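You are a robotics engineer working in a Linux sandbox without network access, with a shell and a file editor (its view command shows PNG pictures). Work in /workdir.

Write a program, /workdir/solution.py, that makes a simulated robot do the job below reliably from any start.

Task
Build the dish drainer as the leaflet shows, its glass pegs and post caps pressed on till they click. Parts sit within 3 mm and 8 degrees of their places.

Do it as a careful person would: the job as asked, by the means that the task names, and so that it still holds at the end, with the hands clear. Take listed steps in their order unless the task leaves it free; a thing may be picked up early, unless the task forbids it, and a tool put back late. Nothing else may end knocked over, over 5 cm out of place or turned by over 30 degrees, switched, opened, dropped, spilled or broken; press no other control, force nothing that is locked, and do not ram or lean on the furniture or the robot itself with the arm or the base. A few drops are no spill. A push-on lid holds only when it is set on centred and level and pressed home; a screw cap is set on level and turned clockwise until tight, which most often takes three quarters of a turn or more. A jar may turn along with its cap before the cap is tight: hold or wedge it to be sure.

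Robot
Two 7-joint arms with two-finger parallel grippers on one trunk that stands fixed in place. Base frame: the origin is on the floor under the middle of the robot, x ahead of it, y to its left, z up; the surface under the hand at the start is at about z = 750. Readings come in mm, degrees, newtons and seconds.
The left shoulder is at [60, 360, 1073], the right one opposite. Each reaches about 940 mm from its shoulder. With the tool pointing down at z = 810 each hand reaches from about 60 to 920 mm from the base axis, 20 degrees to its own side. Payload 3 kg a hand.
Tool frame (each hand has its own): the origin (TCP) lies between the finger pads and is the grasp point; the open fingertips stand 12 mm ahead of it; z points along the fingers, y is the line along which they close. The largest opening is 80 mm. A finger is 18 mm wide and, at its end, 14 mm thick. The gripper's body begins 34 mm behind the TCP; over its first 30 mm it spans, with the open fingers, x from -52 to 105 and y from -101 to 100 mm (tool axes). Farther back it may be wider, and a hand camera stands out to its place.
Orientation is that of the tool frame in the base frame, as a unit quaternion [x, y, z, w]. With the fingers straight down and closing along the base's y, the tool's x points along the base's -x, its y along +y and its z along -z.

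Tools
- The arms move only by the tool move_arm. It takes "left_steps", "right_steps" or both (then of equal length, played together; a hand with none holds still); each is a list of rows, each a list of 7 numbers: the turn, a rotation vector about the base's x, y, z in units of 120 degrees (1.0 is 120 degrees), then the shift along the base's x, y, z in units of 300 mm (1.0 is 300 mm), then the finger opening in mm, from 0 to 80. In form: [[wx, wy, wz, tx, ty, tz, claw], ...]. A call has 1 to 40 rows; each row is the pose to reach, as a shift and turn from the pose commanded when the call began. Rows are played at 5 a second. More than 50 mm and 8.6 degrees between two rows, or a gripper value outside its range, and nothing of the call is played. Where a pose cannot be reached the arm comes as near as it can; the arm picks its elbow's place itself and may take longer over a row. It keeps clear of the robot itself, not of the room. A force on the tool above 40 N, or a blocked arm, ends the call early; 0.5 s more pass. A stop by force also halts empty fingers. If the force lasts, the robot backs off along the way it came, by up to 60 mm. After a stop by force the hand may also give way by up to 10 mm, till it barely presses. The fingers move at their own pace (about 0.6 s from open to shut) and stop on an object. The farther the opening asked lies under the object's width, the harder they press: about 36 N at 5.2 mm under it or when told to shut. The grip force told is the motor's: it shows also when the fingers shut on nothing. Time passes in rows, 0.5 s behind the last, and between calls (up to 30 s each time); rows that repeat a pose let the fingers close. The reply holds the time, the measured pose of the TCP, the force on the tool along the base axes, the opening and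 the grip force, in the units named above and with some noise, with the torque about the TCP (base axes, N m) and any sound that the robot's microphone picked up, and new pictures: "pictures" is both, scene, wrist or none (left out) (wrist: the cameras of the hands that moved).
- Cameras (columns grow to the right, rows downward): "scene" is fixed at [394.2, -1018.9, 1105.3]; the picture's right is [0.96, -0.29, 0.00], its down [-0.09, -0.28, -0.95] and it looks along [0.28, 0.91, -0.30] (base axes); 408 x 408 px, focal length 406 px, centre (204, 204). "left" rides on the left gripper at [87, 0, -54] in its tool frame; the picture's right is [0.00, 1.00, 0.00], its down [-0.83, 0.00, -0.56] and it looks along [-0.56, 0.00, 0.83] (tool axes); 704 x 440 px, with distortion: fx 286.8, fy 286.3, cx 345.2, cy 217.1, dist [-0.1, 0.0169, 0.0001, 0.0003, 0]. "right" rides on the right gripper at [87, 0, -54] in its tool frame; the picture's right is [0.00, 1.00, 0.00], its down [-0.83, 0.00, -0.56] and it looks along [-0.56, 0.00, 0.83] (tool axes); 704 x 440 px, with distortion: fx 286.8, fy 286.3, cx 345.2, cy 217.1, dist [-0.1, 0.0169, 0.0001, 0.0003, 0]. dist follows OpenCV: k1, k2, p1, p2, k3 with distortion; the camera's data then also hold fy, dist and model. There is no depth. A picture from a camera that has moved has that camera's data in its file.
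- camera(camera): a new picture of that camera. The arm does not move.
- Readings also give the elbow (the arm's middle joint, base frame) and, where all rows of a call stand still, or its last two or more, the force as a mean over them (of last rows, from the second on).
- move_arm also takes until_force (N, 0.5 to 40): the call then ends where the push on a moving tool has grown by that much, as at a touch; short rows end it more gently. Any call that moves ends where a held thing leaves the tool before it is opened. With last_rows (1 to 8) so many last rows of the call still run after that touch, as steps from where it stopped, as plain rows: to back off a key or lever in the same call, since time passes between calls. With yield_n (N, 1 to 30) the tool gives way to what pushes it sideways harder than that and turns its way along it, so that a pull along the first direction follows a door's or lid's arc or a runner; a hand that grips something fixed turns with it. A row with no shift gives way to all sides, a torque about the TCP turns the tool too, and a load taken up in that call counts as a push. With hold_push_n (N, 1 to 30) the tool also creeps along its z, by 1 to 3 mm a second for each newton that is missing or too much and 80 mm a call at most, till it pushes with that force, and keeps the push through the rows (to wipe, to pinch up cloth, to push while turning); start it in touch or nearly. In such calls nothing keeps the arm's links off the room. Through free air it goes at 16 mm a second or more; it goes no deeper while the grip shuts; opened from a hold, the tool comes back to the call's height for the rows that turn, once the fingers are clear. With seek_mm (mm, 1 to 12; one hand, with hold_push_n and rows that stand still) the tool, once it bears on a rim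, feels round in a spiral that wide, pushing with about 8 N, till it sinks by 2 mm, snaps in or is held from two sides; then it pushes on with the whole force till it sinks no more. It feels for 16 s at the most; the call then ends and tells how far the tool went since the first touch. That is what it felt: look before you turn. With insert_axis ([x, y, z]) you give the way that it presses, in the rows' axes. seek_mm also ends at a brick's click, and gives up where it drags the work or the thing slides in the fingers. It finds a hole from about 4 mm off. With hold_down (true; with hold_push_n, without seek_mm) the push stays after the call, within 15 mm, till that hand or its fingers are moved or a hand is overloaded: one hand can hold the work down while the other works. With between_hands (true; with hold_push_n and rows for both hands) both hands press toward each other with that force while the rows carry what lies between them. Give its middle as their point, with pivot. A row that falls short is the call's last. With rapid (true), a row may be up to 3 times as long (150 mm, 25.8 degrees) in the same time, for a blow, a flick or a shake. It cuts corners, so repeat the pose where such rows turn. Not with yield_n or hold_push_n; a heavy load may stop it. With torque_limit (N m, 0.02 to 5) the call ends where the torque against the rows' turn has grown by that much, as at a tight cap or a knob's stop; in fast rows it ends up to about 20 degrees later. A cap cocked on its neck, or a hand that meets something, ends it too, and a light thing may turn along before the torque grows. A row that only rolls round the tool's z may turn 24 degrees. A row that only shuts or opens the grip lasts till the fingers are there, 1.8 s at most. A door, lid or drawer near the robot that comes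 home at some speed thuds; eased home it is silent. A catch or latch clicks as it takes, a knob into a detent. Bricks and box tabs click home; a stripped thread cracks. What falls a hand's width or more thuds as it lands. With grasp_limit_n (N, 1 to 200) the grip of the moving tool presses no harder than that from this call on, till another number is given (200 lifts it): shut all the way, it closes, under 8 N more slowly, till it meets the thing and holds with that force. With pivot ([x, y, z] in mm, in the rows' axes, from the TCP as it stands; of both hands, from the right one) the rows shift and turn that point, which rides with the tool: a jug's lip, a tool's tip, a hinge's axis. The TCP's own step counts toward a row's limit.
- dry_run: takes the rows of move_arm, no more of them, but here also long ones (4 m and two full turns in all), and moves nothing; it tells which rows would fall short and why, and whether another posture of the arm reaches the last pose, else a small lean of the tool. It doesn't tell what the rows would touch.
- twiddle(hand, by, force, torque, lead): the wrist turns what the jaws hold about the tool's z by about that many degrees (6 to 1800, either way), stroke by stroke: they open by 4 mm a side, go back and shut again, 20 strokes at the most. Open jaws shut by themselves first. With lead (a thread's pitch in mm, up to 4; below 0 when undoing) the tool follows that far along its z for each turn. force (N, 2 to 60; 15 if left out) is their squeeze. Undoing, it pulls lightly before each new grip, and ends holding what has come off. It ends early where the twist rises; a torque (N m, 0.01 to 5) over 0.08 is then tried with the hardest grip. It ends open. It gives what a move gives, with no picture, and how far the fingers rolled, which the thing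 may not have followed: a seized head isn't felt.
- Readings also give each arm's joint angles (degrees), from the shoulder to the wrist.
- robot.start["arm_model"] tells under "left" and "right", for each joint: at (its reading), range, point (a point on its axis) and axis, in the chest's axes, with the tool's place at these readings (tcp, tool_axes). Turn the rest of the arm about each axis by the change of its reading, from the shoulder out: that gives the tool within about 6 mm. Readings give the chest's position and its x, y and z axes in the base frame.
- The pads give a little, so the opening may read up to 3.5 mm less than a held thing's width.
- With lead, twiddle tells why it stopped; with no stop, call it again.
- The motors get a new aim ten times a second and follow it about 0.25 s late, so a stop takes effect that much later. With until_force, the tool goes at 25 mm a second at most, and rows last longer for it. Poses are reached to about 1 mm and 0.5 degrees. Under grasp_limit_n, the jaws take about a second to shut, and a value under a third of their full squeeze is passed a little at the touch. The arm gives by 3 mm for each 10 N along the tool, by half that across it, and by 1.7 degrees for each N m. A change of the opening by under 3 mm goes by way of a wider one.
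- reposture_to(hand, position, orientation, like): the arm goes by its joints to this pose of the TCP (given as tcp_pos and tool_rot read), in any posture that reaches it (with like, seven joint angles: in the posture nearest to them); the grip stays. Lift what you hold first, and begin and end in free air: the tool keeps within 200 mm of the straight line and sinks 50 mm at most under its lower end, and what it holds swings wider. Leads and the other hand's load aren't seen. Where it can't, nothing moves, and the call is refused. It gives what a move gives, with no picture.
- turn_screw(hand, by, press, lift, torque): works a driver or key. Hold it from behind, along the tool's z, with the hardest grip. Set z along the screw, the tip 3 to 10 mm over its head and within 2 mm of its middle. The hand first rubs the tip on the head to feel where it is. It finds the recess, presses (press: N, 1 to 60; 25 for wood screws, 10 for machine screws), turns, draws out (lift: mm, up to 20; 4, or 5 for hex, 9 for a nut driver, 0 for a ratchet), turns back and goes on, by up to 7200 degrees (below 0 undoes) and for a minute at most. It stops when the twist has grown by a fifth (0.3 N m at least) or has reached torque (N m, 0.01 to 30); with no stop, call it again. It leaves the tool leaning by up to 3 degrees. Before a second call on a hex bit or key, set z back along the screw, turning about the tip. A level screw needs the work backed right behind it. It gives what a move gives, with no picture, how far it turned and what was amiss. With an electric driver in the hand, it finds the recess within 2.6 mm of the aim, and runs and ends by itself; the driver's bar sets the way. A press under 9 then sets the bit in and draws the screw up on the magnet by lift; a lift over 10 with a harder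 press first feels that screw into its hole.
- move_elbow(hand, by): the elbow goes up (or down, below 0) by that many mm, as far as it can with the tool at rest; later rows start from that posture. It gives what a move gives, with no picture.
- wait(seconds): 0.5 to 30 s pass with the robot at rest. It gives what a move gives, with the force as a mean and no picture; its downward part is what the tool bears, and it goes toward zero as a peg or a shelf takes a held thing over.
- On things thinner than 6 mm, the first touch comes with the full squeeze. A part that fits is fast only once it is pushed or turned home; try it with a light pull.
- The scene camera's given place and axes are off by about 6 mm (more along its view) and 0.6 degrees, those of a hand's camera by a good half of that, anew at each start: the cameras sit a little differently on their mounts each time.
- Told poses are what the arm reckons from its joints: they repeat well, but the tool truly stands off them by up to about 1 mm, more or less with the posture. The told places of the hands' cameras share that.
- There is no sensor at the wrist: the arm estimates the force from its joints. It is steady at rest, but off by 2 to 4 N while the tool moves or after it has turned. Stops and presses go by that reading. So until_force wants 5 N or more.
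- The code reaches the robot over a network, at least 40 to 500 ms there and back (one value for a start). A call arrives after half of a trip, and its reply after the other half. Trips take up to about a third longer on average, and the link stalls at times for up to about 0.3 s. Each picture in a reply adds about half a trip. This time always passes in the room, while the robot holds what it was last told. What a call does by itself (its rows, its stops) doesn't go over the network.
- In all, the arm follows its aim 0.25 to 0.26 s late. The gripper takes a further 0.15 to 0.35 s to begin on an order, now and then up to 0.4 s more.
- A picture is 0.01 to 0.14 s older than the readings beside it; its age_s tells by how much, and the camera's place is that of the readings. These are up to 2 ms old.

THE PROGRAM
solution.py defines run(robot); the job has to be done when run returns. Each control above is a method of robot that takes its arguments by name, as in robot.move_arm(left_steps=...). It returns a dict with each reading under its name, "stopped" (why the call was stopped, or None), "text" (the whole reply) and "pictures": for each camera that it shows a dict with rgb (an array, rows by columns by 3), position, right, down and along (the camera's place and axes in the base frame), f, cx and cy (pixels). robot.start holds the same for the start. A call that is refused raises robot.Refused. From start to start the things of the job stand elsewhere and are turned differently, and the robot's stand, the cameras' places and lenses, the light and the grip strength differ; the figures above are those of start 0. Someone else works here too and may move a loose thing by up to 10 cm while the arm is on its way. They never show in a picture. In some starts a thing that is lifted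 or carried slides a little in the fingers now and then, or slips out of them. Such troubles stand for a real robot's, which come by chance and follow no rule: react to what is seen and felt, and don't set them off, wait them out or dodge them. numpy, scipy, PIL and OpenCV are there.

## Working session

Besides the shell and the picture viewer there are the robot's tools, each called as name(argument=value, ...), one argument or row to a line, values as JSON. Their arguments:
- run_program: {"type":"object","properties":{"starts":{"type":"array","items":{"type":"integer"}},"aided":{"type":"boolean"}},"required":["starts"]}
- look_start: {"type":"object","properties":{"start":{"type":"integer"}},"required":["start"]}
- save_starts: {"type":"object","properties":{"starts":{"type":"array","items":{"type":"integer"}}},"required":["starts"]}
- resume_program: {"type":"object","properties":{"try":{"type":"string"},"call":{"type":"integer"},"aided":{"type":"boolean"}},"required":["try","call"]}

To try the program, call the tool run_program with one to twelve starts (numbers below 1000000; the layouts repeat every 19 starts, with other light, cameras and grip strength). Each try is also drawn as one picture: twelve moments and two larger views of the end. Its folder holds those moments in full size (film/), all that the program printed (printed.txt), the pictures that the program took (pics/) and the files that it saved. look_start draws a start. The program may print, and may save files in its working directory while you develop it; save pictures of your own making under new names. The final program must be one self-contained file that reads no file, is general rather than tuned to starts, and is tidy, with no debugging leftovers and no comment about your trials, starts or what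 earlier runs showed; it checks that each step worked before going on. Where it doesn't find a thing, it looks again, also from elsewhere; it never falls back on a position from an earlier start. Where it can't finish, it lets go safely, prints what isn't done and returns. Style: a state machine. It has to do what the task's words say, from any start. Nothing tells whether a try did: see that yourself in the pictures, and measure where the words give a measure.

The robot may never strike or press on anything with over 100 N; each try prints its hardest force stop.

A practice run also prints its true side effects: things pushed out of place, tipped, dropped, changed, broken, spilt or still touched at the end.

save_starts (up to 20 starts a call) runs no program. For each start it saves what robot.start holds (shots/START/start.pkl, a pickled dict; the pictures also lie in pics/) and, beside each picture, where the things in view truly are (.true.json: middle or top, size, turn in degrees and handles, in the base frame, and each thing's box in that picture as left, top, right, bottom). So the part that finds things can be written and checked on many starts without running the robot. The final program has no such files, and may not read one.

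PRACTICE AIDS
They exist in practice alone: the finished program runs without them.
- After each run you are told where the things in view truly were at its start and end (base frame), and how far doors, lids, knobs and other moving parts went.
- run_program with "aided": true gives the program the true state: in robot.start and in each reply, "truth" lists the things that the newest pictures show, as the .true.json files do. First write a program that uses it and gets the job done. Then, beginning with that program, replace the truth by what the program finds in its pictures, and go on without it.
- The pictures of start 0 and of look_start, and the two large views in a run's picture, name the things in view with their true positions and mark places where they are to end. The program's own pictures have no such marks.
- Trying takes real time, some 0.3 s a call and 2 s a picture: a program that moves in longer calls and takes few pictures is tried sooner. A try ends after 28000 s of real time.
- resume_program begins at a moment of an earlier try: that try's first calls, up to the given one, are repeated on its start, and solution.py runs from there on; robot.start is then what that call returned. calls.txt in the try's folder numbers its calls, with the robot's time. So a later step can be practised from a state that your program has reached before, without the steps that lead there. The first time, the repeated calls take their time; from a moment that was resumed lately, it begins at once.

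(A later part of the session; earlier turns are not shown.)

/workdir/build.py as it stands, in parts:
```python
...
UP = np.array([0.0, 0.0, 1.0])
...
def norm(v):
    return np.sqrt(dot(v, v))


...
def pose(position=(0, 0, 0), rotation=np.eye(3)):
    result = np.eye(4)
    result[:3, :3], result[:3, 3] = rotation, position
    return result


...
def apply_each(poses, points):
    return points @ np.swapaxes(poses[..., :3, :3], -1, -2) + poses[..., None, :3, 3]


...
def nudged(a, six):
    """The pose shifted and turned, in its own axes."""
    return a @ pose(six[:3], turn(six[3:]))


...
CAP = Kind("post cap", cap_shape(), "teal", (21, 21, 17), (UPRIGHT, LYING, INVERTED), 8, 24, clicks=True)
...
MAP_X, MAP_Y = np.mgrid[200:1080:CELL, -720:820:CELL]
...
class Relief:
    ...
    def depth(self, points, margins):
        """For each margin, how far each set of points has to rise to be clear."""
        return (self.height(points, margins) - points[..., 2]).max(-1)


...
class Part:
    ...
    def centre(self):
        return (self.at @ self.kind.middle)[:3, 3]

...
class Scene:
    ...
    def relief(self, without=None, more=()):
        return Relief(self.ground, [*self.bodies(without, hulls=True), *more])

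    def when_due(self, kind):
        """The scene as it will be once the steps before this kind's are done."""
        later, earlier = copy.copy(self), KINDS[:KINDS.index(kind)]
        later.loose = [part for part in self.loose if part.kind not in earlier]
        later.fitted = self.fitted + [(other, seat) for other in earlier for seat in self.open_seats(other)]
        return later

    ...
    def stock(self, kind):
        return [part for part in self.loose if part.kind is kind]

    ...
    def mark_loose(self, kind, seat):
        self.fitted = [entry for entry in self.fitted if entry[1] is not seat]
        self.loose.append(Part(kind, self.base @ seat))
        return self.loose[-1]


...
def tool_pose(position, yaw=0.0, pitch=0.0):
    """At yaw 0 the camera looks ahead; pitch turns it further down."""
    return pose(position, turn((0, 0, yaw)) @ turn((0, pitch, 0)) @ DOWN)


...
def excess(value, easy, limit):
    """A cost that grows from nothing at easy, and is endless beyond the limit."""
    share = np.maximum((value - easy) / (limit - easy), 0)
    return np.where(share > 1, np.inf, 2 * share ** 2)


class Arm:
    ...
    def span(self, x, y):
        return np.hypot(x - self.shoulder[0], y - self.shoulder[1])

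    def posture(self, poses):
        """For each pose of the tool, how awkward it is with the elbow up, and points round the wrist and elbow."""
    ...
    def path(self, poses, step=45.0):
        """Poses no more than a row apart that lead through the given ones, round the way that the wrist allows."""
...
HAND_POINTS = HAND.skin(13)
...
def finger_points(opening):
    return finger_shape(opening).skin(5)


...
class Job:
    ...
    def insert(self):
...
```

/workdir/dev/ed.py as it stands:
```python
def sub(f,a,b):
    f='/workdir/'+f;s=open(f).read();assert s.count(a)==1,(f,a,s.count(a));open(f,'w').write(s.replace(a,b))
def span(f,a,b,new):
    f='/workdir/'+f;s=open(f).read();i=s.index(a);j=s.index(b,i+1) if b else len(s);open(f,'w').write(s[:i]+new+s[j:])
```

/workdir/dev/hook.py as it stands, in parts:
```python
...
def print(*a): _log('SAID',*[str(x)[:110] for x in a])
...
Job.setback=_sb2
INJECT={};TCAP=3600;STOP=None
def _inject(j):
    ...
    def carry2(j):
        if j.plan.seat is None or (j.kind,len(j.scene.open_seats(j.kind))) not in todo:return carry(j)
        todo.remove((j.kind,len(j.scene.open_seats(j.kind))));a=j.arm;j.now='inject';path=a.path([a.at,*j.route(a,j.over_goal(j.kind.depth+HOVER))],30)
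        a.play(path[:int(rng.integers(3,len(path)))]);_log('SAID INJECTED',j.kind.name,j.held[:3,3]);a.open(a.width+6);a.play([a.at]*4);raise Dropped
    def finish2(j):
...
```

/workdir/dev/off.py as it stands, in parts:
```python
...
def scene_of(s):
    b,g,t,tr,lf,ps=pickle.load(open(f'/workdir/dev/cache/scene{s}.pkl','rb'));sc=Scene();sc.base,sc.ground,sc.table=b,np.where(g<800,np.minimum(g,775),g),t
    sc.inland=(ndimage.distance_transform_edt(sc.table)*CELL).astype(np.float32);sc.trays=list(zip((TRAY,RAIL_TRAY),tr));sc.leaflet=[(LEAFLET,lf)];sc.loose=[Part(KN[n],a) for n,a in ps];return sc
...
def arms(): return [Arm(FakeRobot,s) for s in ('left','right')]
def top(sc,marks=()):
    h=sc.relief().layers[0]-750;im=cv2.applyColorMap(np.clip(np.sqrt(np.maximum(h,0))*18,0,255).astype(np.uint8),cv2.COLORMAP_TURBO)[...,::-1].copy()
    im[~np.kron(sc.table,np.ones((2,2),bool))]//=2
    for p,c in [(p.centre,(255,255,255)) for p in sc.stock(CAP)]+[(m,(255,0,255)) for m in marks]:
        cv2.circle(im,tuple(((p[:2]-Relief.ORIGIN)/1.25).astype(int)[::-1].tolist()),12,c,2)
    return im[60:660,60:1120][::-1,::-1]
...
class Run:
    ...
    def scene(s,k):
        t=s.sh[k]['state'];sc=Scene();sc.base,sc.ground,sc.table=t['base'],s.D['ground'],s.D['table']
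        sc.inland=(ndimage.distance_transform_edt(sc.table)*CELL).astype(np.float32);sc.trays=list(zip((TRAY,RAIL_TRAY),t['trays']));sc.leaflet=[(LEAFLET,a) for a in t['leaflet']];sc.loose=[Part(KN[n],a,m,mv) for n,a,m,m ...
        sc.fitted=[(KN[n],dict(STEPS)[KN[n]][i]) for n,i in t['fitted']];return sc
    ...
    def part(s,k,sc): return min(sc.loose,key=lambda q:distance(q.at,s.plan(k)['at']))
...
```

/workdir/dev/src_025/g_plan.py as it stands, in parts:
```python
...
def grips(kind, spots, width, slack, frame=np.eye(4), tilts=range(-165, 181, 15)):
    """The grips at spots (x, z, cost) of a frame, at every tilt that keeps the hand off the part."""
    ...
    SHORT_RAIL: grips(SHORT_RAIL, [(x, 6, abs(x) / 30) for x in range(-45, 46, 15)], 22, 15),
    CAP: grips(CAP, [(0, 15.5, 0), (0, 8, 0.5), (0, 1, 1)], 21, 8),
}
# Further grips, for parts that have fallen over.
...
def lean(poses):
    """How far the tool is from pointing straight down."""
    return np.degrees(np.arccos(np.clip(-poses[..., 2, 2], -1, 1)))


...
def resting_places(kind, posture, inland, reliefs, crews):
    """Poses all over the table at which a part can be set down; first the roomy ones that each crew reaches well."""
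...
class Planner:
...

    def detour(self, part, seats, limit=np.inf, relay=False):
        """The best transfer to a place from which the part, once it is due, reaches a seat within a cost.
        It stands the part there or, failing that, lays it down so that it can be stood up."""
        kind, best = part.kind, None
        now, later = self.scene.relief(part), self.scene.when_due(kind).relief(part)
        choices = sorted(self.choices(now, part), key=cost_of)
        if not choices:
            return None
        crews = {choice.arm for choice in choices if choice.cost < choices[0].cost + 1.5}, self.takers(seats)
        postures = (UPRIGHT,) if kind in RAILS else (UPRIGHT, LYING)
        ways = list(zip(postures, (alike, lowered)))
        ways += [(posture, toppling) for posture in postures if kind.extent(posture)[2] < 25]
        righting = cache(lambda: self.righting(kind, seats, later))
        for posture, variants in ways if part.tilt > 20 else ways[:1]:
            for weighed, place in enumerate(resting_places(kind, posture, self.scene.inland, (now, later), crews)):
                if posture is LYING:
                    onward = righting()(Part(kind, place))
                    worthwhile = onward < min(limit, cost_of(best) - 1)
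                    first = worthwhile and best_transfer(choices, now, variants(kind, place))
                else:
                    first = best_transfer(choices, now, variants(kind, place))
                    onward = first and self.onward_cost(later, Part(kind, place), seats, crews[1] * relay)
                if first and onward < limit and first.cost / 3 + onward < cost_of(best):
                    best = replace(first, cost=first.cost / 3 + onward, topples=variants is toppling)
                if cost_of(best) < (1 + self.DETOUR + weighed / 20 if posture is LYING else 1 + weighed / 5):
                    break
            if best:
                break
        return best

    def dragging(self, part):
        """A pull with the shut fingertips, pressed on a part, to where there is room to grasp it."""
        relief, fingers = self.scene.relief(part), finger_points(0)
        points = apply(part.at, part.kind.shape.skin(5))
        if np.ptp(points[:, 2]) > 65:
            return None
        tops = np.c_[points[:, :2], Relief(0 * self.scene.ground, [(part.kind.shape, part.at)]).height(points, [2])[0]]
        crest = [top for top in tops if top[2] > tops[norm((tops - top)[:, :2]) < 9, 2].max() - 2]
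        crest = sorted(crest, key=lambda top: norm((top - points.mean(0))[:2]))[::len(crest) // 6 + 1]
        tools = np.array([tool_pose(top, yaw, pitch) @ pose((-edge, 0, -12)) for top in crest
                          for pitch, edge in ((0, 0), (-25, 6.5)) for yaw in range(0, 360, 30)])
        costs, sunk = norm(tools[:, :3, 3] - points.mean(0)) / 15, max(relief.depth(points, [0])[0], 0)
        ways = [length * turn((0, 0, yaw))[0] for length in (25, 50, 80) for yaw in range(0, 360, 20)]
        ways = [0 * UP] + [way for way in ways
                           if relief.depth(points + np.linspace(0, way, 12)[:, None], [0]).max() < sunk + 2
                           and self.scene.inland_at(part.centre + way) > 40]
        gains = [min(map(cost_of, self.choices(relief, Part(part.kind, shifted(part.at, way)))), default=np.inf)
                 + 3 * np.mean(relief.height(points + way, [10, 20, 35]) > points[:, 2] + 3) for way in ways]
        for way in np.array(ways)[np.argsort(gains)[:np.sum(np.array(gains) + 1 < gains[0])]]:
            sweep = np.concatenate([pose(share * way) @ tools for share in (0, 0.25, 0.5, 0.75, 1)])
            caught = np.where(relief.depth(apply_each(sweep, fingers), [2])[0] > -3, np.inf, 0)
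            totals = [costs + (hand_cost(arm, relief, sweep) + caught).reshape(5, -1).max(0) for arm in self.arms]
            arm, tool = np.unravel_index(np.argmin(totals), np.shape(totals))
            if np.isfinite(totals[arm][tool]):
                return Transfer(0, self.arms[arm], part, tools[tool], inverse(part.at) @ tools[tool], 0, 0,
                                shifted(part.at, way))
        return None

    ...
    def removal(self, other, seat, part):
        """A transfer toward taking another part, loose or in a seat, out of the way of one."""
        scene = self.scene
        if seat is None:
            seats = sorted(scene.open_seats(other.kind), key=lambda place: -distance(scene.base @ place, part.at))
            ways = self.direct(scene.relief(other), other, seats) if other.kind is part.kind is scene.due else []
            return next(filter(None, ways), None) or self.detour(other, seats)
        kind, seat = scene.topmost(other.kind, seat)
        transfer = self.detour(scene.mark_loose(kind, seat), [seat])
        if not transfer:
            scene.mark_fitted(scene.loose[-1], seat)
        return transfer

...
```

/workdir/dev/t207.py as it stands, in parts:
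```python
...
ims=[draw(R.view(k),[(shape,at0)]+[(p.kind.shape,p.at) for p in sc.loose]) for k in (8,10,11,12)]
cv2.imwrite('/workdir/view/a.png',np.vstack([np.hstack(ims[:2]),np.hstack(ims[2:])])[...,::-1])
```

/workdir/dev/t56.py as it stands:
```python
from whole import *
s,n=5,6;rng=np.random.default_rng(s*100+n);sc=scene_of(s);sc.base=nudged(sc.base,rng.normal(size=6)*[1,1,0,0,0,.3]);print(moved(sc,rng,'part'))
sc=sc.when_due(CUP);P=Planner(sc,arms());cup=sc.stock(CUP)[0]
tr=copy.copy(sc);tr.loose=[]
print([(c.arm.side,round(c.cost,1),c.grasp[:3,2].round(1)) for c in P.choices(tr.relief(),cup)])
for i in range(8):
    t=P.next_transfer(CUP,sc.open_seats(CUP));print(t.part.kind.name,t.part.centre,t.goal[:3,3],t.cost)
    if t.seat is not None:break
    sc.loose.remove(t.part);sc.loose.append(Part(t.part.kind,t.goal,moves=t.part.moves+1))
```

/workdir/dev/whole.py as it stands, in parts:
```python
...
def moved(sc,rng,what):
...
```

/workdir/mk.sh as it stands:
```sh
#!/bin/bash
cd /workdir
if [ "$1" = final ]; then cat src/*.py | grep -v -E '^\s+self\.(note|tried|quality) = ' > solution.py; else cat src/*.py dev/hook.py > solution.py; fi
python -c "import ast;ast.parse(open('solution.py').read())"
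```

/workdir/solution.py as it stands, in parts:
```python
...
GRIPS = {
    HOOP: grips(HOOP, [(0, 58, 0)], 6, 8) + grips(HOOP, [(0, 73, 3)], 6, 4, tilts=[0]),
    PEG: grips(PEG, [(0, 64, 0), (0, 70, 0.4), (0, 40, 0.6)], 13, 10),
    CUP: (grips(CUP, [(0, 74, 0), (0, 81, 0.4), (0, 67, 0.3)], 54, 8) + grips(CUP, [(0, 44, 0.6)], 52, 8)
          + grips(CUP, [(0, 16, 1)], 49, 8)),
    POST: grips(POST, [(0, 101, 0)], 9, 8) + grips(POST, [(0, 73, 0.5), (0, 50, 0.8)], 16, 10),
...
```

```bash
cd /workdir && export OMP_NUM_THREADS=1; tail -n +166 dev/cache/w3.log | grep -v " ok " | cut -c1-160; pkill -f whole.py; python - <<'E'
import sys;sys.path.insert(0,'dev')
from ed import *
sub('src/g_plan.py','((0, 0), (-25, 6.5)) for yaw','((0, 0), (-25, 6.5), (-45, 6.5)) for yaw')
sub('src/g_plan.py','def detour(self, part, seats, limit=np.inf, relay=False):','def detour(self, part, seats, limit=np.inf, relay=False, shunned=None):')
sub('src/g_plan.py','''        It stands the part there or, failing that, lays it down so that it can be stood up."""
        kind, best = part.kind, None
''','''        It stands the part there or, failing that, lays it down so that it can be stood up; if it is in the way of
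        another, shunned part, then farther from that each time."""
        kind, best, inland = part.kind, None, self.scene.inland
        if shunned:
            inland = inland * (np.hypot(MAP_X - shunned.centre[0], MAP_Y - shunned.centre[1]) > 100 * (1 + part.moves))
''')
sub('src/g_plan.py','resting_places(kind, posture, self.scene.inland, (now, later), crews)','resting_places(kind, posture, inland, (now, later), crews)')
sub('src/g_plan.py','or self.detour(other, seats)\n','or self.detour(other, seats, shunned=part)\n')
sub('src/g_plan.py','self.detour(scene.mark_loose(kind, seat), [seat])','self.detour(scene.mark_loose(kind, seat), [seat], shunned=part)')
sub('src/g_plan.py','''        costs, sunk = norm(tools[:, :3, 3] - points.mean(0)) / 15, max(relief.depth(points, [0])[0], 0)
''','''        costs = norm(tools[:, :3, 3] - points.mean(0)) / 15 + excess(lean(tools), 25, 46)
        sunk = max(relief.depth(points, [0])[0], 0)
''')
E
cd dev; python t56.py; python whole.py "[(s,n,'part') for s,n in ((8,1),(14,1),(16,1),(11,2),(18,3),(0,4),(15,4),(18,4),(0,5),(14,6),(2,8))]" w2.log; cut -c1-150 cache/w2.log; grep -h -A4 "DRAG" ../runs/02[0-5]*/log.txt | grep -A4 "cap.*DRAG" | cut -c1-170 | head -40
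```

```text
11/8 post cap[881, -62]: cup rail cap HAUL[-35, -1] cap~ NONE post cap ['[881,-62,757] t0 0.00'] seats [[719, 279]]
2/9 post cap[939, -313]: rail NONE post cap ['[939,-313,756] t90 0.00'] seats [[773, 83]]
cutlery cup[453, 611]
[('left', np.float64(5.8), array([-0.3,  0.8, -0.5])), ('left', np.float64(6.2), array([-0.3,  0.8, -0.5]))]
corner post [444.1  436.44 817.5 ] [680. 315. 758.] 0.0712837675364797
corner post [496.2  436.45 817.49] [567.5 547.5 750. ] 5.154623652525371e-06
corner post [567.5 547.5 809.5] [417.5 217.5 750. ] 0.43648582066248265
cutlery cup [452.59 610.7  793.81] [567.5 562.5 750. ] 3.9264231624993005
cutlery cup [567.5 562.5 794. ] [605.99   8.8  760.13] 3.9288014074560155e-06
8/1 post cap[919, -186]: NONE post cap ['[919,-186,758] t0 0.00'] seats [[788, 255]]
14/1 post cap[940, -197]: cap NONE post cap ['[940,-197,754] t0 0.00'] seats [[712, 136]]
16/1 post cap[939, -314]: NONE post cap ['[939,-314,757] t0 0.00'] seats [[843, 41]]
11/2 post cap[945, -149]: cup rail cap NONE post cap ['[945,-149,757] t0 0.00'] seats [[764, 17]]
18/3 post cap[882, -84]: cap rail cap NONE post cap ['[882,-84,758] t0 0.00'] seats [[702, 274]]
0/4 post cap[937, -310]: hoop NONE post cap ['[937,-310,758] t0 0.00'] seats [[802, 26]]
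15/4 post cap[937, -177]: cap cap NONE post cap ['[937,-177,758] t0 0.00'] seats [[762, 114]]
18/4 post cap[883, -77]: cap rail cap NONE post cap ['[883,-77,758] t0 0.00'] seats [[700, 274]]
0/5 post cap[948, -328]: hoop NONE post cap ['[948,-328,756] t0 0.00'] seats [[802, 28]]
14/6 post cap[939, -191]: cap NONE post cap ['[939,-191,754] t0 0.00'] seats [[715, 137]]
2/8 post cap[932, -254]: rail NONE post cap ['[932,-254,756] t90 0.00'] seats [[772, 83]]
END
choose  t2338 23s  == post cap right 0 [907.9 -235.4 758.1] -> [832.7 -262.8 749.6] tilt 0 DRAG lean 25 25
inspect #6-7 t2383 1s (0.77 [1.6 0.5 -0.4 -0.0 0.0 9.0])
look_round #8-11 t2408 5s  ( cap (910 -236 758) 0 0.82) missing (0 0 0 0 0 0 1) base (0.48 0.57 0.55 0.72) [0.2 -0.7 0.4 -0.1]
SAID A post cap was not found.
search #12-27 t2492 17s  missing (0 0 0 0 0 0 1) base (0.65 0.61 0.50 0.72) [-0.4 0.5 -0.5 0.1]
--
choose  t1760 3s  == post cap right 0 [811.5 -10.1 756.8] -> [794.9 31.9 756.6] tilt 89 DRAG lean 25 25
inspect #6-7 t1777 1s (0.79 [2.4 -0.9 0.4 0.7 2.1 0.0])
look_round #8-10 t1800 4s  ( cap (790 2 758) 177 0.79) missing (0 0 0 0 0 0 1) base (0.89 0.00 0.00) [0.0 1.3 -0.5 -0.2]
SAID A post cap was not found.
search #11-26 t1887 24s  missing (0 0 0 0 0 0 1) base (0.57 0.70 0.53 0.58) [0.4 -0.6 0.4 0.2]
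--
choose  t1134 23s  == post cap left 0 [857.6 39.8 758.3] -> [816.3 108.9 766.7] tilt 171 DRAG lean 25 25
SAID Setback: a post cap lies otherwise than it seemed
inspect #122-123 t1166 1s (0.69 [0.6 1.2 0.3 -0.7 -5.8 0.1])
choose  t1166 22s  == post cap left 0 [857.5 38.4 758.0] -> [817.1 -30.8 766.5] tilt 177 DRAG lean 25 25
inspect #124-125 t1196 1s (0.69 [0.2 -0.0 0.1 -1.0 -1.1 0.0])
look_round #126-128 t1221 5s  ( cap (819 -30 757) 174 0.78) missing (0 0 0 0 0 0 0)
choose  t1221 12s  == post cap right 12.70 [819.1 -29.7 757.2] -> [518.6 -480.8 772.5] tilt 174 TOPPLE lean 43 26
inspect #129-130 t1256 2s (0.79 [-1.1 -0.9 -0.9 1.0 -4.7 -0.1])
--
choose  t1069 48s  == post cap left 0 [512.3 105.6 758.2] -> [451.0 54.2 749.7] tilt 0 DRAG lean 25 25
inspect #125-126 t1107 1s (0.83 [-0.1 -0.3 -0.0 -0.0 0.0 6.4])
look_round #127-130 t1132 8s  ( cap (514 105 758) 0 0.83) missing (0 0 0 0 0 0 0) base (0.75 0.71 0.72 0.69) [-0.5 -0.1 0.1 0.1]
choose  t1132 60s  == long rail left 1.21 [550.6 143.3 850.9] -> [610.6 143.2 844.9] tilt 0 HAUL lean 0 0
haul #131-136 t1203 2s  base (0.67 0.53 0.63 0.69) [1.2 48.7 -0.3 0.1]
```

```bash
cd /workdir/dev && export OMP_NUM_THREADS=1; cat > t04.py <<'E'
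from whole import *
A=arms()[1];ims=[]
for s,n in ((0,4),(16,1),(8,1),(14,1),(18,3),(2,8)):
    rng=np.random.default_rng(s*100+n);sc=scene_of(s);sc.base=nudged(sc.base,rng.normal(size=6)*[1,1,0,0,0,.3]);print(moved(sc,rng,'part'),'leaflet',sc.leaflet[0][1][:3,3])
    sc=sc.when_due(CAP);p=max(sc.stock(CAP),key=lambda p:A.span(*p.centre[:2]));rel=sc.relief(p);b=np.degrees(np.arctan2(*(p.centre-A.shoulder)[1::-1]))
    T=np.array([tool_pose(p.centre+8.6*UP,b,pi)@pose((-6.5,0,-12)) for pi in (-25,-35,-45,-55)]);c,j=A.posture(T)
    print('  r',A.span(*p.centre[:2]).round(),c,rel.depth(j,[12])[0],rel.depth(apply_each(T,HAND_POINTS),[6])[0],rel.depth(apply_each(T,finger_points(0)),[2])[0])
    ims.append(cv2.resize(top(sc,[p.centre]),None,fx=.45,fy=.45))
print(A.shoulder)
cv2.imwrite('/workdir/view/a.png',np.vstack([np.hstack(ims[:3]),np.hstack(ims[3:])])[...,::-1])
E
python t04.py
```

```text
post cap[937, -310] leaflet [907.31 -74.73 750.  ]
  r 878.0 [ inf 2.07 2.91 5.01] [-114.85  -73.45  -38.03    0.34] [-0.3  -0.69 18.19 36.02] [ -5.72 -16.4  -16.74 -16.14]
post cap[939, -314] leaflet [912.87  16.2  750.  ]
  r 880.0 [ inf  inf 2.92 4.98] [-114.08  -72.69  -31.4     6.97] [-19.3    0.07  18.96  36.79] [-16.04 -16.04 -15.97 -15.37]
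post cap[919, -186] leaflet [911.56 197.7  750.  ]
  r 876.0 [ inf 2.01 2.91 5.06] [-104.59  -83.2   -47.78   -9.41] [-11.82   7.56  18.45  36.27] [-16.55 -16.55 -16.48 -15.88]
post cap[940, -197] leaflet [884.71  90.77 750.  ]
  r 895.0 [inf inf inf inf] [-111.1    19.52   54.94  105.31] [62.48 45.29 29.55 39.77] [-13.06 -13.06 -12.99 -12.39]
post cap[882, -84] leaflet [849.32 165.31 750.  ]
  r 868.0 [ inf 1.79 2.92 5.25] [ -3.22 -65.8  -34.35   0.95] [40.77 13.43 18.81 36.63] [-16.19 -16.19 -16.12 -15.52]
post cap[932, -254] leaflet [907.54  28.74 750.  ]
  r 879.0 [ inf  inf 2.93 5.03] [-112.69  -71.3   -35.88   -7.51] [-9.92  1.46 20.35 38.17] [-14.65 -14.65 -14.58 -13.98]
[  59.9 -360.3 1073. ]
```

```bash
cd /workdir && grep -l "512.3 105.6" runs/02*/log.txt; grep " drag " runs/023_start170/trace.txt | cut -c1-260; grep " drag " runs/023_start167/trace.txt | cut -c1-260; grep -h -A2 "DRAG" runs/01[4-9]*/log.txt runs/02[3-5]*/log.txt | grep -v inspect | cut -c1-125 | head -50
```

```text
runs/023_start170/log.txt
1110.00 drag l 3 [472.2 167.9 852.8] err [0.0 0.0 0.0] [0.0 0.0 0.0] F [-1.2 4.8 -1.6] w 0.00 q (54 12 -37 146 -90 1 109)  
1111.50 drag l 4 [506.0 112.7 800.5] err [0.2 -0.6 -0.2] [-0.0 -0.1 -0.1] F [-1.1 2.7 -1.4] w 0.00 q (53 28 -31 133 -88 -2 117)  
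1114.60 drag l 14 [506.0 112.7 772.5] err [0.1 0.9 8.6] [-0.0 -0.1 -0.1] F [-0.6 3.3 1.1] w 0.00 q (72 40 -50 135 -69 -16 107) {'until_force': 6} ((stopped in row 12 (left hand) the force on the tool changed by as much as was asked; the commanded pose now lies
1119.50 drag l 21 [444.7 62.4 778.7] err [-0.5 -0.7 -0.2] [-0.0 0.0 -0.0] F [1.2 -1.7 1.1] w 0.00 q (85 37 -49 142 -51 -12 98) {'until_force': 20} 
1121.00 drag l 4 [444.2 61.6 808.5] err [0.4 1.0 -0.1] [0.0 0.0 -0.1] F [1.1 -2.9 -1.4] w 0.00 q (84 29 -49 144 -52 -6 95)  
1199.40 drag l 3 [850.4 98.5 851.9] err [0.0 0.0 0.0] [0.0 0.0 0.0] F [-0.6 1.1 -0.7] w 0.00 q (23 58 -7 69 20 30 -25)  
1201.20 drag l 4 [852.5 34.6 799.9] err [0.3 -0.5 0.5] [-0.3 -0.1 0.1] F [-2.7 1.9 -2.0] w 0.00 q (26 72 -7 51 19 33 -18)  
1204.60 drag l 15 [852.5 34.6 771.9] err [0.8 -0.1 10.8] [0.1 0.3 0.1] F [3.1 -0.4 1.6] w 0.00 q (26 75 -7 48 18 34 -18) {'until_force': 6} ((stopped in row 13 (left hand) the force on the tool changed by as much as was asked; the commanded pose now lies on th
1210.00 drag l 22 [812.9 -35.2 780.0] err [-0.1 1.4 2.2] [0.0 -0.4 0.0] F [-0.9 2.1 3.2] w 0.00 q (32 72 -8 55 18 30 -11) {'until_force': 20} 
1211.60 drag l 4 [812.8 -33.7 812.2] err [-0.9 -0.9 -2.8] [-0.0 0.3 -0.0] F [-1.4 0.5 -1.1] w 0.00 q (33 68 -8 58 17 31 -11)  
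choose  t364 2s  == plate hoop left 0 [603.4 192.5 771.2] -> [551.2 173.6 768.9] tilt 86 DRAG lean 0 0
look_round #44-47 t406 7s  (hoop (561 189 752) 91 0.78) missing (0 0 0 0 0 0 0) base (0.78 0.85 0.87 0.91) [0.1 -0.0 -0.2 0.0
--
choose  t460 1s  == plate hoop left 0 [560.8 189.2 752.4] -> [516.6 158.2 752.8] tilt 91 DRAG lean 0 0
look_round #55-58 t491 6s  missing (1 0 0 0 0 0 0) base (0.62 0.86 0.88 0.85) [0.4 -0.2 -0.4 0.1]
--
choose  t577 3s  == plate hoop right 0 [868.5 24.8 787.1] -> [826.5 -20.3 756.8] tilt 34 DRAG lean 25 25
SAID Setback: a plate hoop is not where it was seen
--
choose  t217 2s  == plate hoop left 0 [567.7 220.9 765.6] -> [569.9 201.3 774.7] tilt 105 DRAG lean 0 0
look_round #31-34 t255 8s  (hoop (581 228 764) 104 0.82) missing (0 0 0 0 0 0 0) base (0.86 0.83 0.79 0.83) [0.1 0.0 0.0 -0.0
choose  t255 2s  == plate hoop left 0 [581.0 227.7 764.3] -> [588.2 197.0 773.1] tilt 104 DRAG lean 0 0
   ! left 283.80 None stopped in row 5 (left hand): the force on the tool passed its limit at 40 N (the readings are from aft
--
choose  t325 1s  == plate hoop left 0 [586.5 226.5 764.4] -> [594.6 203.4 774.0] tilt 105 DRAG lean 0 0
look_round #45-48 t361 8s  (hoop (609 237 766) 98 0.81) missing (0 0 0 0 0 0 0) base (0.85 0.79 0.78 0.80) [0.1 -0.0 0.0 0.0]
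--
choose  t810 4s  == corner post right 0 [650.9 -76.0 763.8] -> [666.8 -44.1 767.6] tilt 94 DRAG lean 0 0
look_round #106-109 t851 8s  (post (830 -455 799) 130 0.69) missing (0 0 0 0 0 0 0) base (0.80 0.87 0.82 0.87) [-0.2 -0.3 0.1
--
choose  t2005 6s  == corner post right 0 [755.8 -142.6 756.7] -> [817.0 -134.5 756.7] tilt 90 DRAG lean 0 0
   ! right 2037.10 None stopped in row 4 (right hand): the force on the tool passed its limit at 40 N (the readings are from 
--
choose  t511 3s  == plate hoop left 0 [692.1 186.9 783.6] -> [634.4 181.6 812.0] tilt 141 DRAG lean 25 25
SAID Setback: a plate hoop is not where it was seen
--
choose  t792 4s  == plate hoop left 0 [683.3 170.9 784.8] -> [750.5 207.8 750.5] tilt 20 DRAG lean 0 0
   ! left 817.20 None stopped in row 5 (left hand): the force on the tool passed its limit at 40 N (the readings are from aft
--
choose  t961 8s  == plate hoop left 0 [690.4 172.5 780.4] -> [746.6 233.3 745.5] tilt 17 DRAG lean 0 0
SAID Setback: a plate hoop is not where it was seen
--
choose  t1030 4s  == plate hoop left 0 [679.4 171.6 782.2] -> [593.1 181.6 747.7] tilt 19 DRAG lean 25 25
SAID Setback: a plate hoop is not where it was seen
--
choose  t1103 4s  == plate hoop left 0 [677.8 171.0 783.8] -> [593.1 181.1 749.1] tilt 18 DRAG lean 0 0
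   ! left 1126.30 None stopped in row 4 (left hand): the force on the tool passed its limit at 40 N (the readings are from af
--
choose  t700 47s  == glass peg left 0 [473.0 307.3 757.7] -> [479.5 262.8 759.9] tilt 93 DRAG lean 0 0
look_round #82-85 t763 6s  ( peg (466 293 758) 92 0.81) missing (0 0 0 0 0 0 0) base (0.73 0.75 0.68 0.67) [-1.0 0.2 -0.1 0.0
--
choose  t98 2s  == plate hoop left 0 [669.9 237.7 794.5] -> [656.1 159.0 758.0] tilt 0 DRAG lean 0 0
look_round #14-17 t136 7s  missing (1 0 0 0 0 0 0) base (0.92 0.93 0.86 0.81) [-0.3 0.1 0.0 -0.0]
--
choose  t224 2s  == plate hoop right 0 [624.9 237.9 794.6] -> [611.0 159.1 758.1] tilt 0 DRAG lean 25 25
look_round #36-38 t268 1s  (hoop (625 238 795) 0 0.71) missing (0 0 0 0 0 0 0) base (0.82 0.91 0.78) [0.1 0.3 0.2 -0.0]
choose  t268 2s  == plate hoop left 0 [579.9 238.3 794.6] -> [593.8 159.5 758.1] tilt 0 DRAG lean 0 0
look_round #41-44 t309 9s  (hoop (591 194 819) 64 0.78) missing (0 0 0 0 0 0 0) base (0.92 0.96 0.93 0.92) [-0.2 -0.3 -0.4 0.
choose  t309 2s  == plate hoop left 0 [534.8 238.6 794.5] -> [494.8 307.8 758.0] tilt 0 DRAG lean 0 0
look_round #47-50 t351 1s  (hoop (535 239 795) 0 0.78) missing (0 0 0 0 0 0 0) base (0.83 0.75 0.89 0.95) [-0.3 0.1 0.1 -0.0]
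```

```bash
cd /workdir && export OMP_NUM_THREADS=1; python - <<'E'
import sys;sys.path.insert(0,'dev')
from ed import *
sub('src/g_plan.py','((0, 0), (-25, 6.5), (-45, 6.5)) for yaw','((0, 0), (-25, 6.5)) for yaw')
sub('src/g_plan.py','''        costs = norm(tools[:, :3, 3] - points.mean(0)) / 15 + excess(lean(tools), 25, 46)
        sunk = max(relief.depth(points, [0])[0], 0)
''','''        costs, sunk = norm(tools[:, :3, 3] - points.mean(0)) / 15, max(relief.depth(points, [0])[0], 0)
''')
sub('src/g_plan.py','''    CAP: grips(CAP, [(0, 15.5, 0), (0, 8, 0.5), (0, 1, 1)], 21, 8),
''','''    CAP: (grips(CAP, [(0, 15.5, 0), (0, 8, 0.5), (0, 1, 1)], 21, 8)
          + grips(CAP, [(7, 15.5, 2)], 21, 8, tilts=(38, 45))),     # by the fingertips, at arm's length
''')
E
cd dev; python whole.py "[(s,n,'part') for s,n in ((8,1),(14,1),(16,1),(11,8),(18,3),(0,4),(15,4),(18,4),(0,5),(2,8))]" w2.log; cut -c1-150 cache/w2.log
```

```text
8/1 post cap[919, -186]: cap ok n21 worst 6 23s
14/1 post cap[940, -197]: cap NONE post cap ['[940,-197,754] t0 0.00'] seats [[712, 136]]
16/1 post cap[939, -314]: cap ok n21 worst 7 21s
11/8 post cap[881, -62]: cup rail cap cap ok n24 worst 8 27s
18/3 post cap[882, -84]: cap rail cap NONE post cap ['[882,-84,758] t0 0.00'] seats [[702, 274]]
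0/4 post cap[937, -310]: hoop NONE post cap ['[937,-310,758] t0 0.00'] seats [[802, 26]]
15/4 post cap[937, -177]: cap cap NONE post cap ['[937,-177,758] t0 0.00'] seats [[762, 114]]
18/4 post cap[883, -77]: cap rail cap NONE post cap ['[883,-77,758] t0 0.00'] seats [[700, 274]]
0/5 post cap[948, -328]: hoop NONE post cap ['[948,-328,756] t0 0.00'] seats [[802, 28]]
2/8 post cap[932, -254]: rail NONE post cap ['[932,-254,756] t90 0.00'] seats [[772, 83]]
END
```

```bash
cd /workdir && export OMP_NUM_THREADS=1; cp dev/hook.py dev/hook_plain.py; python - <<'E'
import sys;sys.path.insert(0,'dev')
from ed import *
sub('dev/hook.py','INJECT={};TCAP=3600','''for _g in GRIPS[CAP][-2:]:_g.cost=-4
INJECT=dict(hoop=2);TCAP=2200''')
sub('dev/hook.py','path[:int(rng.integers(3,len(path)))]','path[:int(rng.integers(2,5))]')
E
./mk.sh final && python dev/lint.py; awk 'length>120' solution.py; ./mk.sh
cd dev; (IN=1 nohup python drops.py 0136 14 > cache/d1.log 2>&1 &)
```

```text
unused []
undefined {'trouble'}
```

run_program(
  starts=[223,224,225,228,229,232],
)

```text
start 223: the program ran to its end; ended at 1367 s after 606 calls; force stops 0; side effects: drainer post1 on the floor; picture: runs/026_start223/film.png
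truly, at the start (base frame, mm): drainer base middle [636.0, 5.0, 766.0], turned 90.0 degrees; plate hoop middle [535.0, 238.0, 795.0], turned 0.0 degrees; plate hoop middle [580.0, 238.0, 795.0], turned 0.0 degrees; plate hoop middle [625.0, 238.0, 795.0], turned 0.0 degrees; plate hoop middle [670.0, 238.0, 795.0], turned 0.0 degrees; plate hoop middle [715.0, 238.0, 795.0], turned 0.0 degrees; cutlery cup middle [570.0, 474.0, 794.0], turned -31.0 degrees; corner post middle [533.0, 344.0, 817.0], turned 90.0 degrees; corner post middle [585.0, 344.0, 817.0], turned 90.0 degrees; corner post middle [637.0, 344.0, 817.0], turned 90.0 degrees; corner post middle [689.0, 344.0, 817.0], turned 90.0 degrees; long rail middle [636.0, -200.0, 772.0], turned -2.0 degrees; short rail middle [615.0, -304.0, 772.0], turned -82.0 degrees; long rail middle [634.0, -252.0, 772.0], turned -2.0 degrees; short rail middle [577.0, -458.0, 760.0], turned 22.0 degrees; glass peg middle [741.0, 343.0, 798.0], turned 90.0 degrees
truly, at the end (base frame, mm): drainer base middle [636.0, 5.0, 766.0], turned 90.0 degrees; plate hoop middle [635.0, -55.0, 797.0], turned 89.0 degrees; plate hoop middle [635.0, -22.0, 797.0], turned 90.0 degrees; plate hoop middle [636.0, -89.0, 797.0], turned 89.0 degrees; plate hoop middle [637.0, 44.0, 797.0], turned -90.0 degrees; plate hoop middle [637.0, 11.0, 797.0], turned -91.0 degrees; cutlery cup middle [611.0, 94.0, 804.0], turned 117.0 degrees; corner post middle [711.0, -128.0, 819.0], turned 150.0 degrees; corner post middle [366.0, 360.0, 8.0], turned -48.0 degrees; corner post middle [561.0, 138.0, 819.0], turned 29.0 degrees; corner post middle [713.0, 136.0, 819.0], turned 29.0 degrees; long rail middle [747.0, -443.0, 756.0], turned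 30.0 degrees; short rail middle [615.0, -304.0, 772.0], turned -82.0 degrees; long rail middle [634.0, -252.0, 772.0], turned -2.0 degrees; short rail middle [600.0, -510.0, 756.0], turned 23.0 degrees; glass peg middle [677.0, 77.0, 800.0], turned 29.0 degrees
rss 705 cpu 450 pics 167 fitted 11 setbacks 8

start 224: the program ran to its end; ended at 1198 s after 651 calls; force stops 0; side effects: none; picture: runs/026_start224/film.png
truly, at the start (base frame, mm): drainer base middle [676.0, -11.0, 766.0], turned -94.0 degrees; plate hoop middle [537.0, 256.0, 795.0], turned -5.0 degrees; plate hoop middle [582.0, 252.0, 795.0], turned -5.0 degrees; plate hoop middle [627.0, 249.0, 795.0], turned -5.0 degrees; plate hoop middle [672.0, 245.0, 795.0], turned -5.0 degrees; plate hoop middle [716.0, 242.0, 795.0], turned -5.0 degrees; cutlery cup middle [787.0, 269.0, 802.0], turned 90.0 degrees; corner post middle [544.0, 362.0, 817.0], turned 85.0 degrees; corner post middle [595.0, 358.0, 817.0], turned 85.0 degrees; corner post middle [647.0, 353.0, 817.0], turned 85.0 degrees; corner post middle [699.0, 349.0, 817.0], turned 85.0 degrees; long rail middle [586.0, -232.0, 772.0], turned 7.0 degrees; short rail middle [665.0, -389.0, 770.0], turned 66.0 degrees; long rail middle [640.0, -288.0, 772.0], turned 0.0 degrees; short rail middle [526.0, -475.0, 766.0], turned -3.0 degrees; glass peg middle [751.0, 345.0, 798.0], turned 85.0 degrees
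truly, at the end (base frame, mm): drainer base middle [676.0, -11.0, 766.0], turned -94.0 degrees; plate hoop middle [682.0, 83.0, 797.0], turned 86.0 degrees; plate hoop middle [678.0, 17.0, 797.0], turned -94.0 degrees; plate hoop middle [675.0, -16.0, 797.0], turned -94.0 degrees; plate hoop middle [680.0, 50.0, 797.0], turned 86.0 degrees; plate hoop middle [673.0, -49.0, 797.0], turned -94.0 degrees; cutlery cup middle [696.0, -100.0, 804.0], turned 42.0 degrees; corner post middle [591.0, -137.0, 819.0], turned 131.0 degrees; corner post middle [761.0, 115.0, 819.0], turned 56.0 degrees; corner post middle [609.0, 126.0, 819.0], turned 26.0 degrees; corner post middle [742.0, -148.0, 819.0], turned -169.0 degrees; long rail middle [752.0, -16.0, 851.0], turned 86.0 degrees; short rail middle [685.0, 121.0, 863.0], turned -94.0 degrees; long rail middle [600.0, -5.0, 851.0], turned 86.0 degrees; short rail middle [666.0, -142.0, 863.0], turned -94.0 degrees; glass peg middle [631.0, -80.0, 800.0], turned -4.0 degrees
rss 633 cpu 106 pics 146 fitted 20 setbacks 2

start 225: the program ran to its end; ended at 1286 s after 647 calls; force stops 0; side effects: none; picture: runs/026_start225/film.png
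truly, at the start (base frame, mm): drainer base middle [698.0, 86.0, 766.0], turned -168.0 degrees; plate hoop middle [527.0, 297.0, 795.0], turned 0.0 degrees; plate hoop middle [572.0, 297.0, 795.0], turned 0.0 degrees; plate hoop middle [617.0, 297.0, 795.0], turned 0.0 degrees; plate hoop middle [662.0, 297.0, 795.0], turned 0.0 degrees; plate hoop middle [707.0, 297.0, 795.0], turned 0.0 degrees; cutlery cup middle [796.0, 287.0, 802.0], turned -143.0 degrees; corner post middle [525.0, 403.0, 817.0], turned 90.0 degrees; corner post middle [577.0, 403.0, 817.0], turned 90.0 degrees; corner post middle [629.0, 403.0, 817.0], turned 90.0 degrees; corner post middle [681.0, 403.0, 817.0], turned 90.0 degrees; long rail middle [655.0, -161.0, 772.0], turned 0.0 degrees; short rail middle [498.0, -277.0, 764.0], turned -177.0 degrees; long rail middle [723.0, -212.0, 772.0], turned 173.0 degrees; short rail middle [563.0, -383.0, 762.0], turned -2.0 degrees; glass peg middle [733.0, 403.0, 798.0], turned 90.0 degrees
truly, at the end (base frame, mm): drainer base middle [698.0, 87.0, 766.0], turned -168.0 degrees; plate hoop middle [661.0, 78.0, 797.0], turned -168.0 degrees; plate hoop middle [693.0, 85.0, 797.0], turned -168.0 degrees; plate hoop middle [726.0, 92.0, 797.0], turned -168.0 degrees; plate hoop middle [757.0, 99.0, 797.0], turned -168.0 degrees; plate hoop middle [789.0, 106.0, 797.0], turned -168.0 degrees; cutlery cup middle [617.0, 43.0, 804.0], turned 149.0 degrees; corner post middle [811.0, 188.0, 820.0], turned -62.0 degrees; corner post middle [553.0, 133.0, 819.0], turned 57.0 degrees; corner post middle [584.0, -15.0, 819.0], turned 132.0 degrees; corner post middle [843.0, 40.0, 819.0], turned -48.0 degrees; long rail middle [682.0, 162.0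, 851.0], turned -168.0 degrees; short rail middle [826.0, 114.0, 863.0], turned -168.0 degrees; long rail middle [714.0, 13.0, 851.0], turned -168.0 degrees; short rail middle [569.0, 59.0, 863.0], turned 12.0 degrees; glass peg middle [619.0, 111.0, 800.0], turned -108.0 degrees
rss 632 cpu 113 pics 148 fitted 20 setbacks 4

start 228: the program ran to its end; ended at 1320 s after 660 calls; force stops 0; side effects: none; picture: runs/026_start228/film.png
truly, at the start (base frame, mm): drainer base middle [669.0, -49.0, 766.0], turned 179.0 degrees; plate hoop middle [527.0, 197.0, 795.0], turned 0.0 degrees; plate hoop middle [572.0, 197.0, 795.0], turned 0.0 degrees; plate hoop middle [617.0, 197.0, 795.0], turned 0.0 degrees; plate hoop middle [662.0, 197.0, 795.0], turned 0.0 degrees; plate hoop middle [707.0, 197.0, 795.0], turned 0.0 degrees; cutlery cup middle [797.0, 248.0, 802.0], turned -2.0 degrees; corner post middle [525.0, 303.0, 817.0], turned 90.0 degrees; corner post middle [577.0, 303.0, 817.0], turned 90.0 degrees; corner post middle [629.0, 303.0, 817.0], turned 90.0 degrees; corner post middle [681.0, 303.0, 817.0], turned 90.0 degrees; long rail middle [654.0, -223.0, 761.0], turned 164.0 degrees; short rail middle [585.0, -381.0, 772.0], turned -91.0 degrees; long rail middle [646.0, -323.0, 772.0], turned -1.0 degrees; short rail middle [569.0, -520.0, 756.0], turned 122.0 degrees; glass peg middle [733.0, 303.0, 798.0], turned 90.0 degrees
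truly, at the end (base frame, mm): drainer base middle [669.0, -48.0, 766.0], turned 179.0 degrees; plate hoop middle [697.0, -48.0, 797.0], turned -1.0 degrees; plate hoop middle [631.0, -47.0, 797.0], turned -1.0 degrees; plate hoop middle [764.0, -49.0, 797.0], turned -1.0 degrees; plate hoop middle [665.0, -47.0, 797.0], turned -1.0 degrees; plate hoop middle [730.0, -49.0, 797.0], turned -1.0 degrees; cutlery cup middle [580.0, -73.0, 804.0], turned 58.0 degrees; corner post middle [800.0, -126.0, 819.0], turned 15.0 degrees; corner post middle [538.0, 30.0, 819.0], turned 44.0 degrees; corner post middle [536.0, -123.0, 819.0], turned 120.0 degrees; corner post middle [803.0, 26.0, 819.0], turned 179.0 degrees; long rail middle [669.0, -125.0, 851.0], turned 179.0 degrees; short rail middle [537.0, -47.0, 863.0], turned -1.0 degrees; long rail middle [670.0, 28.0, 851.0], turned -1.0 degrees; short rail middle [801.0, -50.0, 863.0], turned 179.0 degrees; glass peg middle [564.0, -7.0, 800.0], turned -90.0 degrees
rss 791 cpu 147 pics 150 fitted 20 setbacks 3

start 229: the program ran to its end; ended at 1299 s after 700 calls; force stops 0; side effects: none; picture: runs/026_start229/film.png
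truly, at the start (base frame, mm): drainer base middle [633.0, 56.0, 766.0], turned -165.0 degrees; plate hoop middle [477.0, 297.0, 795.0], turned 0.0 degrees; plate hoop middle [522.0, 297.0, 795.0], turned 0.0 degrees; plate hoop middle [567.0, 297.0, 795.0], turned 0.0 degrees; plate hoop middle [612.0, 297.0, 795.0], turned 0.0 degrees; plate hoop middle [657.0, 297.0, 795.0], turned 0.0 degrees; cutlery cup middle [798.0, 345.0, 794.0], turned -76.0 degrees; corner post middle [475.0, 403.0, 817.0], turned 90.0 degrees; corner post middle [527.0, 403.0, 817.0], turned 90.0 degrees; corner post middle [579.0, 403.0, 817.0], turned 90.0 degrees; corner post middle [631.0, 403.0, 817.0], turned 90.0 degrees; long rail middle [424.0, -162.0, 756.0], turned 91.0 degrees; short rail middle [540.0, -275.0, 772.0], turned -91.0 degrees; long rail middle [601.0, -218.0, 772.0], turned -1.0 degrees; short rail middle [488.0, -377.0, 756.0], turned 80.0 degrees; glass peg middle [683.0, 403.0, 798.0], turned 90.0 degrees
truly, at the end (base frame, mm): drainer base middle [633.0, 57.0, 766.0], turned -165.0 degrees; plate hoop middle [595.0, 47.0, 797.0], turned -165.0 degrees; plate hoop middle [628.0, 55.0, 797.0], turned -165.0 degrees; plate hoop middle [660.0, 63.0, 797.0], turned -165.0 degrees; plate hoop middle [724.0, 80.0, 797.0], turned -165.0 degrees; plate hoop middle [692.0, 72.0, 797.0], turned -166.0 degrees; cutlery cup middle [553.0, 10.0, 804.0], turned -130.0 degrees; corner post middle [741.0, 163.0, 819.0], turned 61.0 degrees; corner post middle [485.0, 97.0, 819.0], turned 60.0 degrees; corner post middle [524.0, -50.0, 819.0], turned 134.0 degrees; corner post middle [780.0, 16.0, 819.0], turned 164.0 degrees; long rail middle [614.0, 131.0, 851.0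], turned -165.0 degrees; short rail middle [504.0, 24.0, 863.0], turned 15.0 degrees; long rail middle [653.0, -17.0, 851.0], turned 14.0 degrees; short rail middle [761.0, 90.0, 863.0], turned -165.0 degrees; glass peg middle [553.0, 77.0, 800.0], turned -106.0 degrees
rss 626 cpu 108 pics 149 fitted 20 setbacks 2

start 232: the program ran to its end; ended at 482 s after 242 calls; force stops 29, the hardest at 61 N; side effects: none; picture: runs/026_start232/film.png
truly, at the start (base frame, mm): drainer base middle [561.0, -30.0, 766.0], turned 169.0 degrees; plate hoop middle [452.0, 215.0, 795.0], turned 1.0 degrees; plate hoop middle [497.0, 216.0, 795.0], turned 1.0 degrees; plate hoop middle [542.0, 217.0, 795.0], turned 1.0 degrees; plate hoop middle [587.0, 218.0, 795.0], turned 1.0 degrees; plate hoop middle [632.0, 219.0, 795.0], turned 1.0 degrees; cutlery cup middle [434.0, 450.0, 794.0], turned 174.0 degrees; corner post middle [447.0, 321.0, 817.0], turned 91.0 degrees; corner post middle [499.0, 322.0, 817.0], turned 91.0 degrees; corner post middle [551.0, 323.0, 817.0], turned 91.0 degrees; corner post middle [603.0, 324.0, 817.0], turned 91.0 degrees; long rail middle [541.0, -202.0, 772.0], turned -3.0 degrees; short rail middle [497.0, -473.0, 756.0], turned -133.0 degrees; long rail middle [538.0, -254.0, 772.0], turned -3.0 degrees; short rail middle [473.0, -363.0, 772.0], turned -93.0 degrees; glass peg middle [655.0, 326.0, 798.0], turned 91.0 degrees
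truly, at the end (base frame, mm): drainer base middle [561.0, -30.0, 766.0], turned 169.0 degrees; plate hoop middle [524.0, -23.0, 797.0], turned 169.0 degrees; plate hoop middle [653.0, -47.0, 797.0], turned -11.0 degrees; plate hoop middle [621.0, -41.0, 797.0], turned -11.0 degrees; plate hoop middle [587.0, 218.0, 795.0], turned 1.0 degrees; plate hoop middle [632.0, 219.0, 795.0], turned 1.0 degrees; corner post middle [499.0, 322.0, 817.0], turned 91.0 degrees; corner post middle [551.0, 323.0, 817.0], turned 91.0 degrees; corner post middle [603.0, 324.0, 817.0], turned 91.0 degrees; long rail middle [541.0, -202.0, 772.0], turned -3.0 degrees; short rail middle [497.0, -473.0, 756.0], turned -133.0 degrees; long rail middle [538.0, -254.0, 772.0], turned -3.0 degrees; short rail middle [473.0, -363.0, 772.0], turned -93.0 degrees; glass peg middle [655.0, 326.0, 798.0], turned 91.0 degrees; glass peg middle [707.0, 327.0, 798.0], turned 91.0 degrees; post cap middle [725.0, -322.0, 759.0], turned 24.0 degrees
rss 633 cpu 49 pics 30 fitted 2 setbacks 30
```

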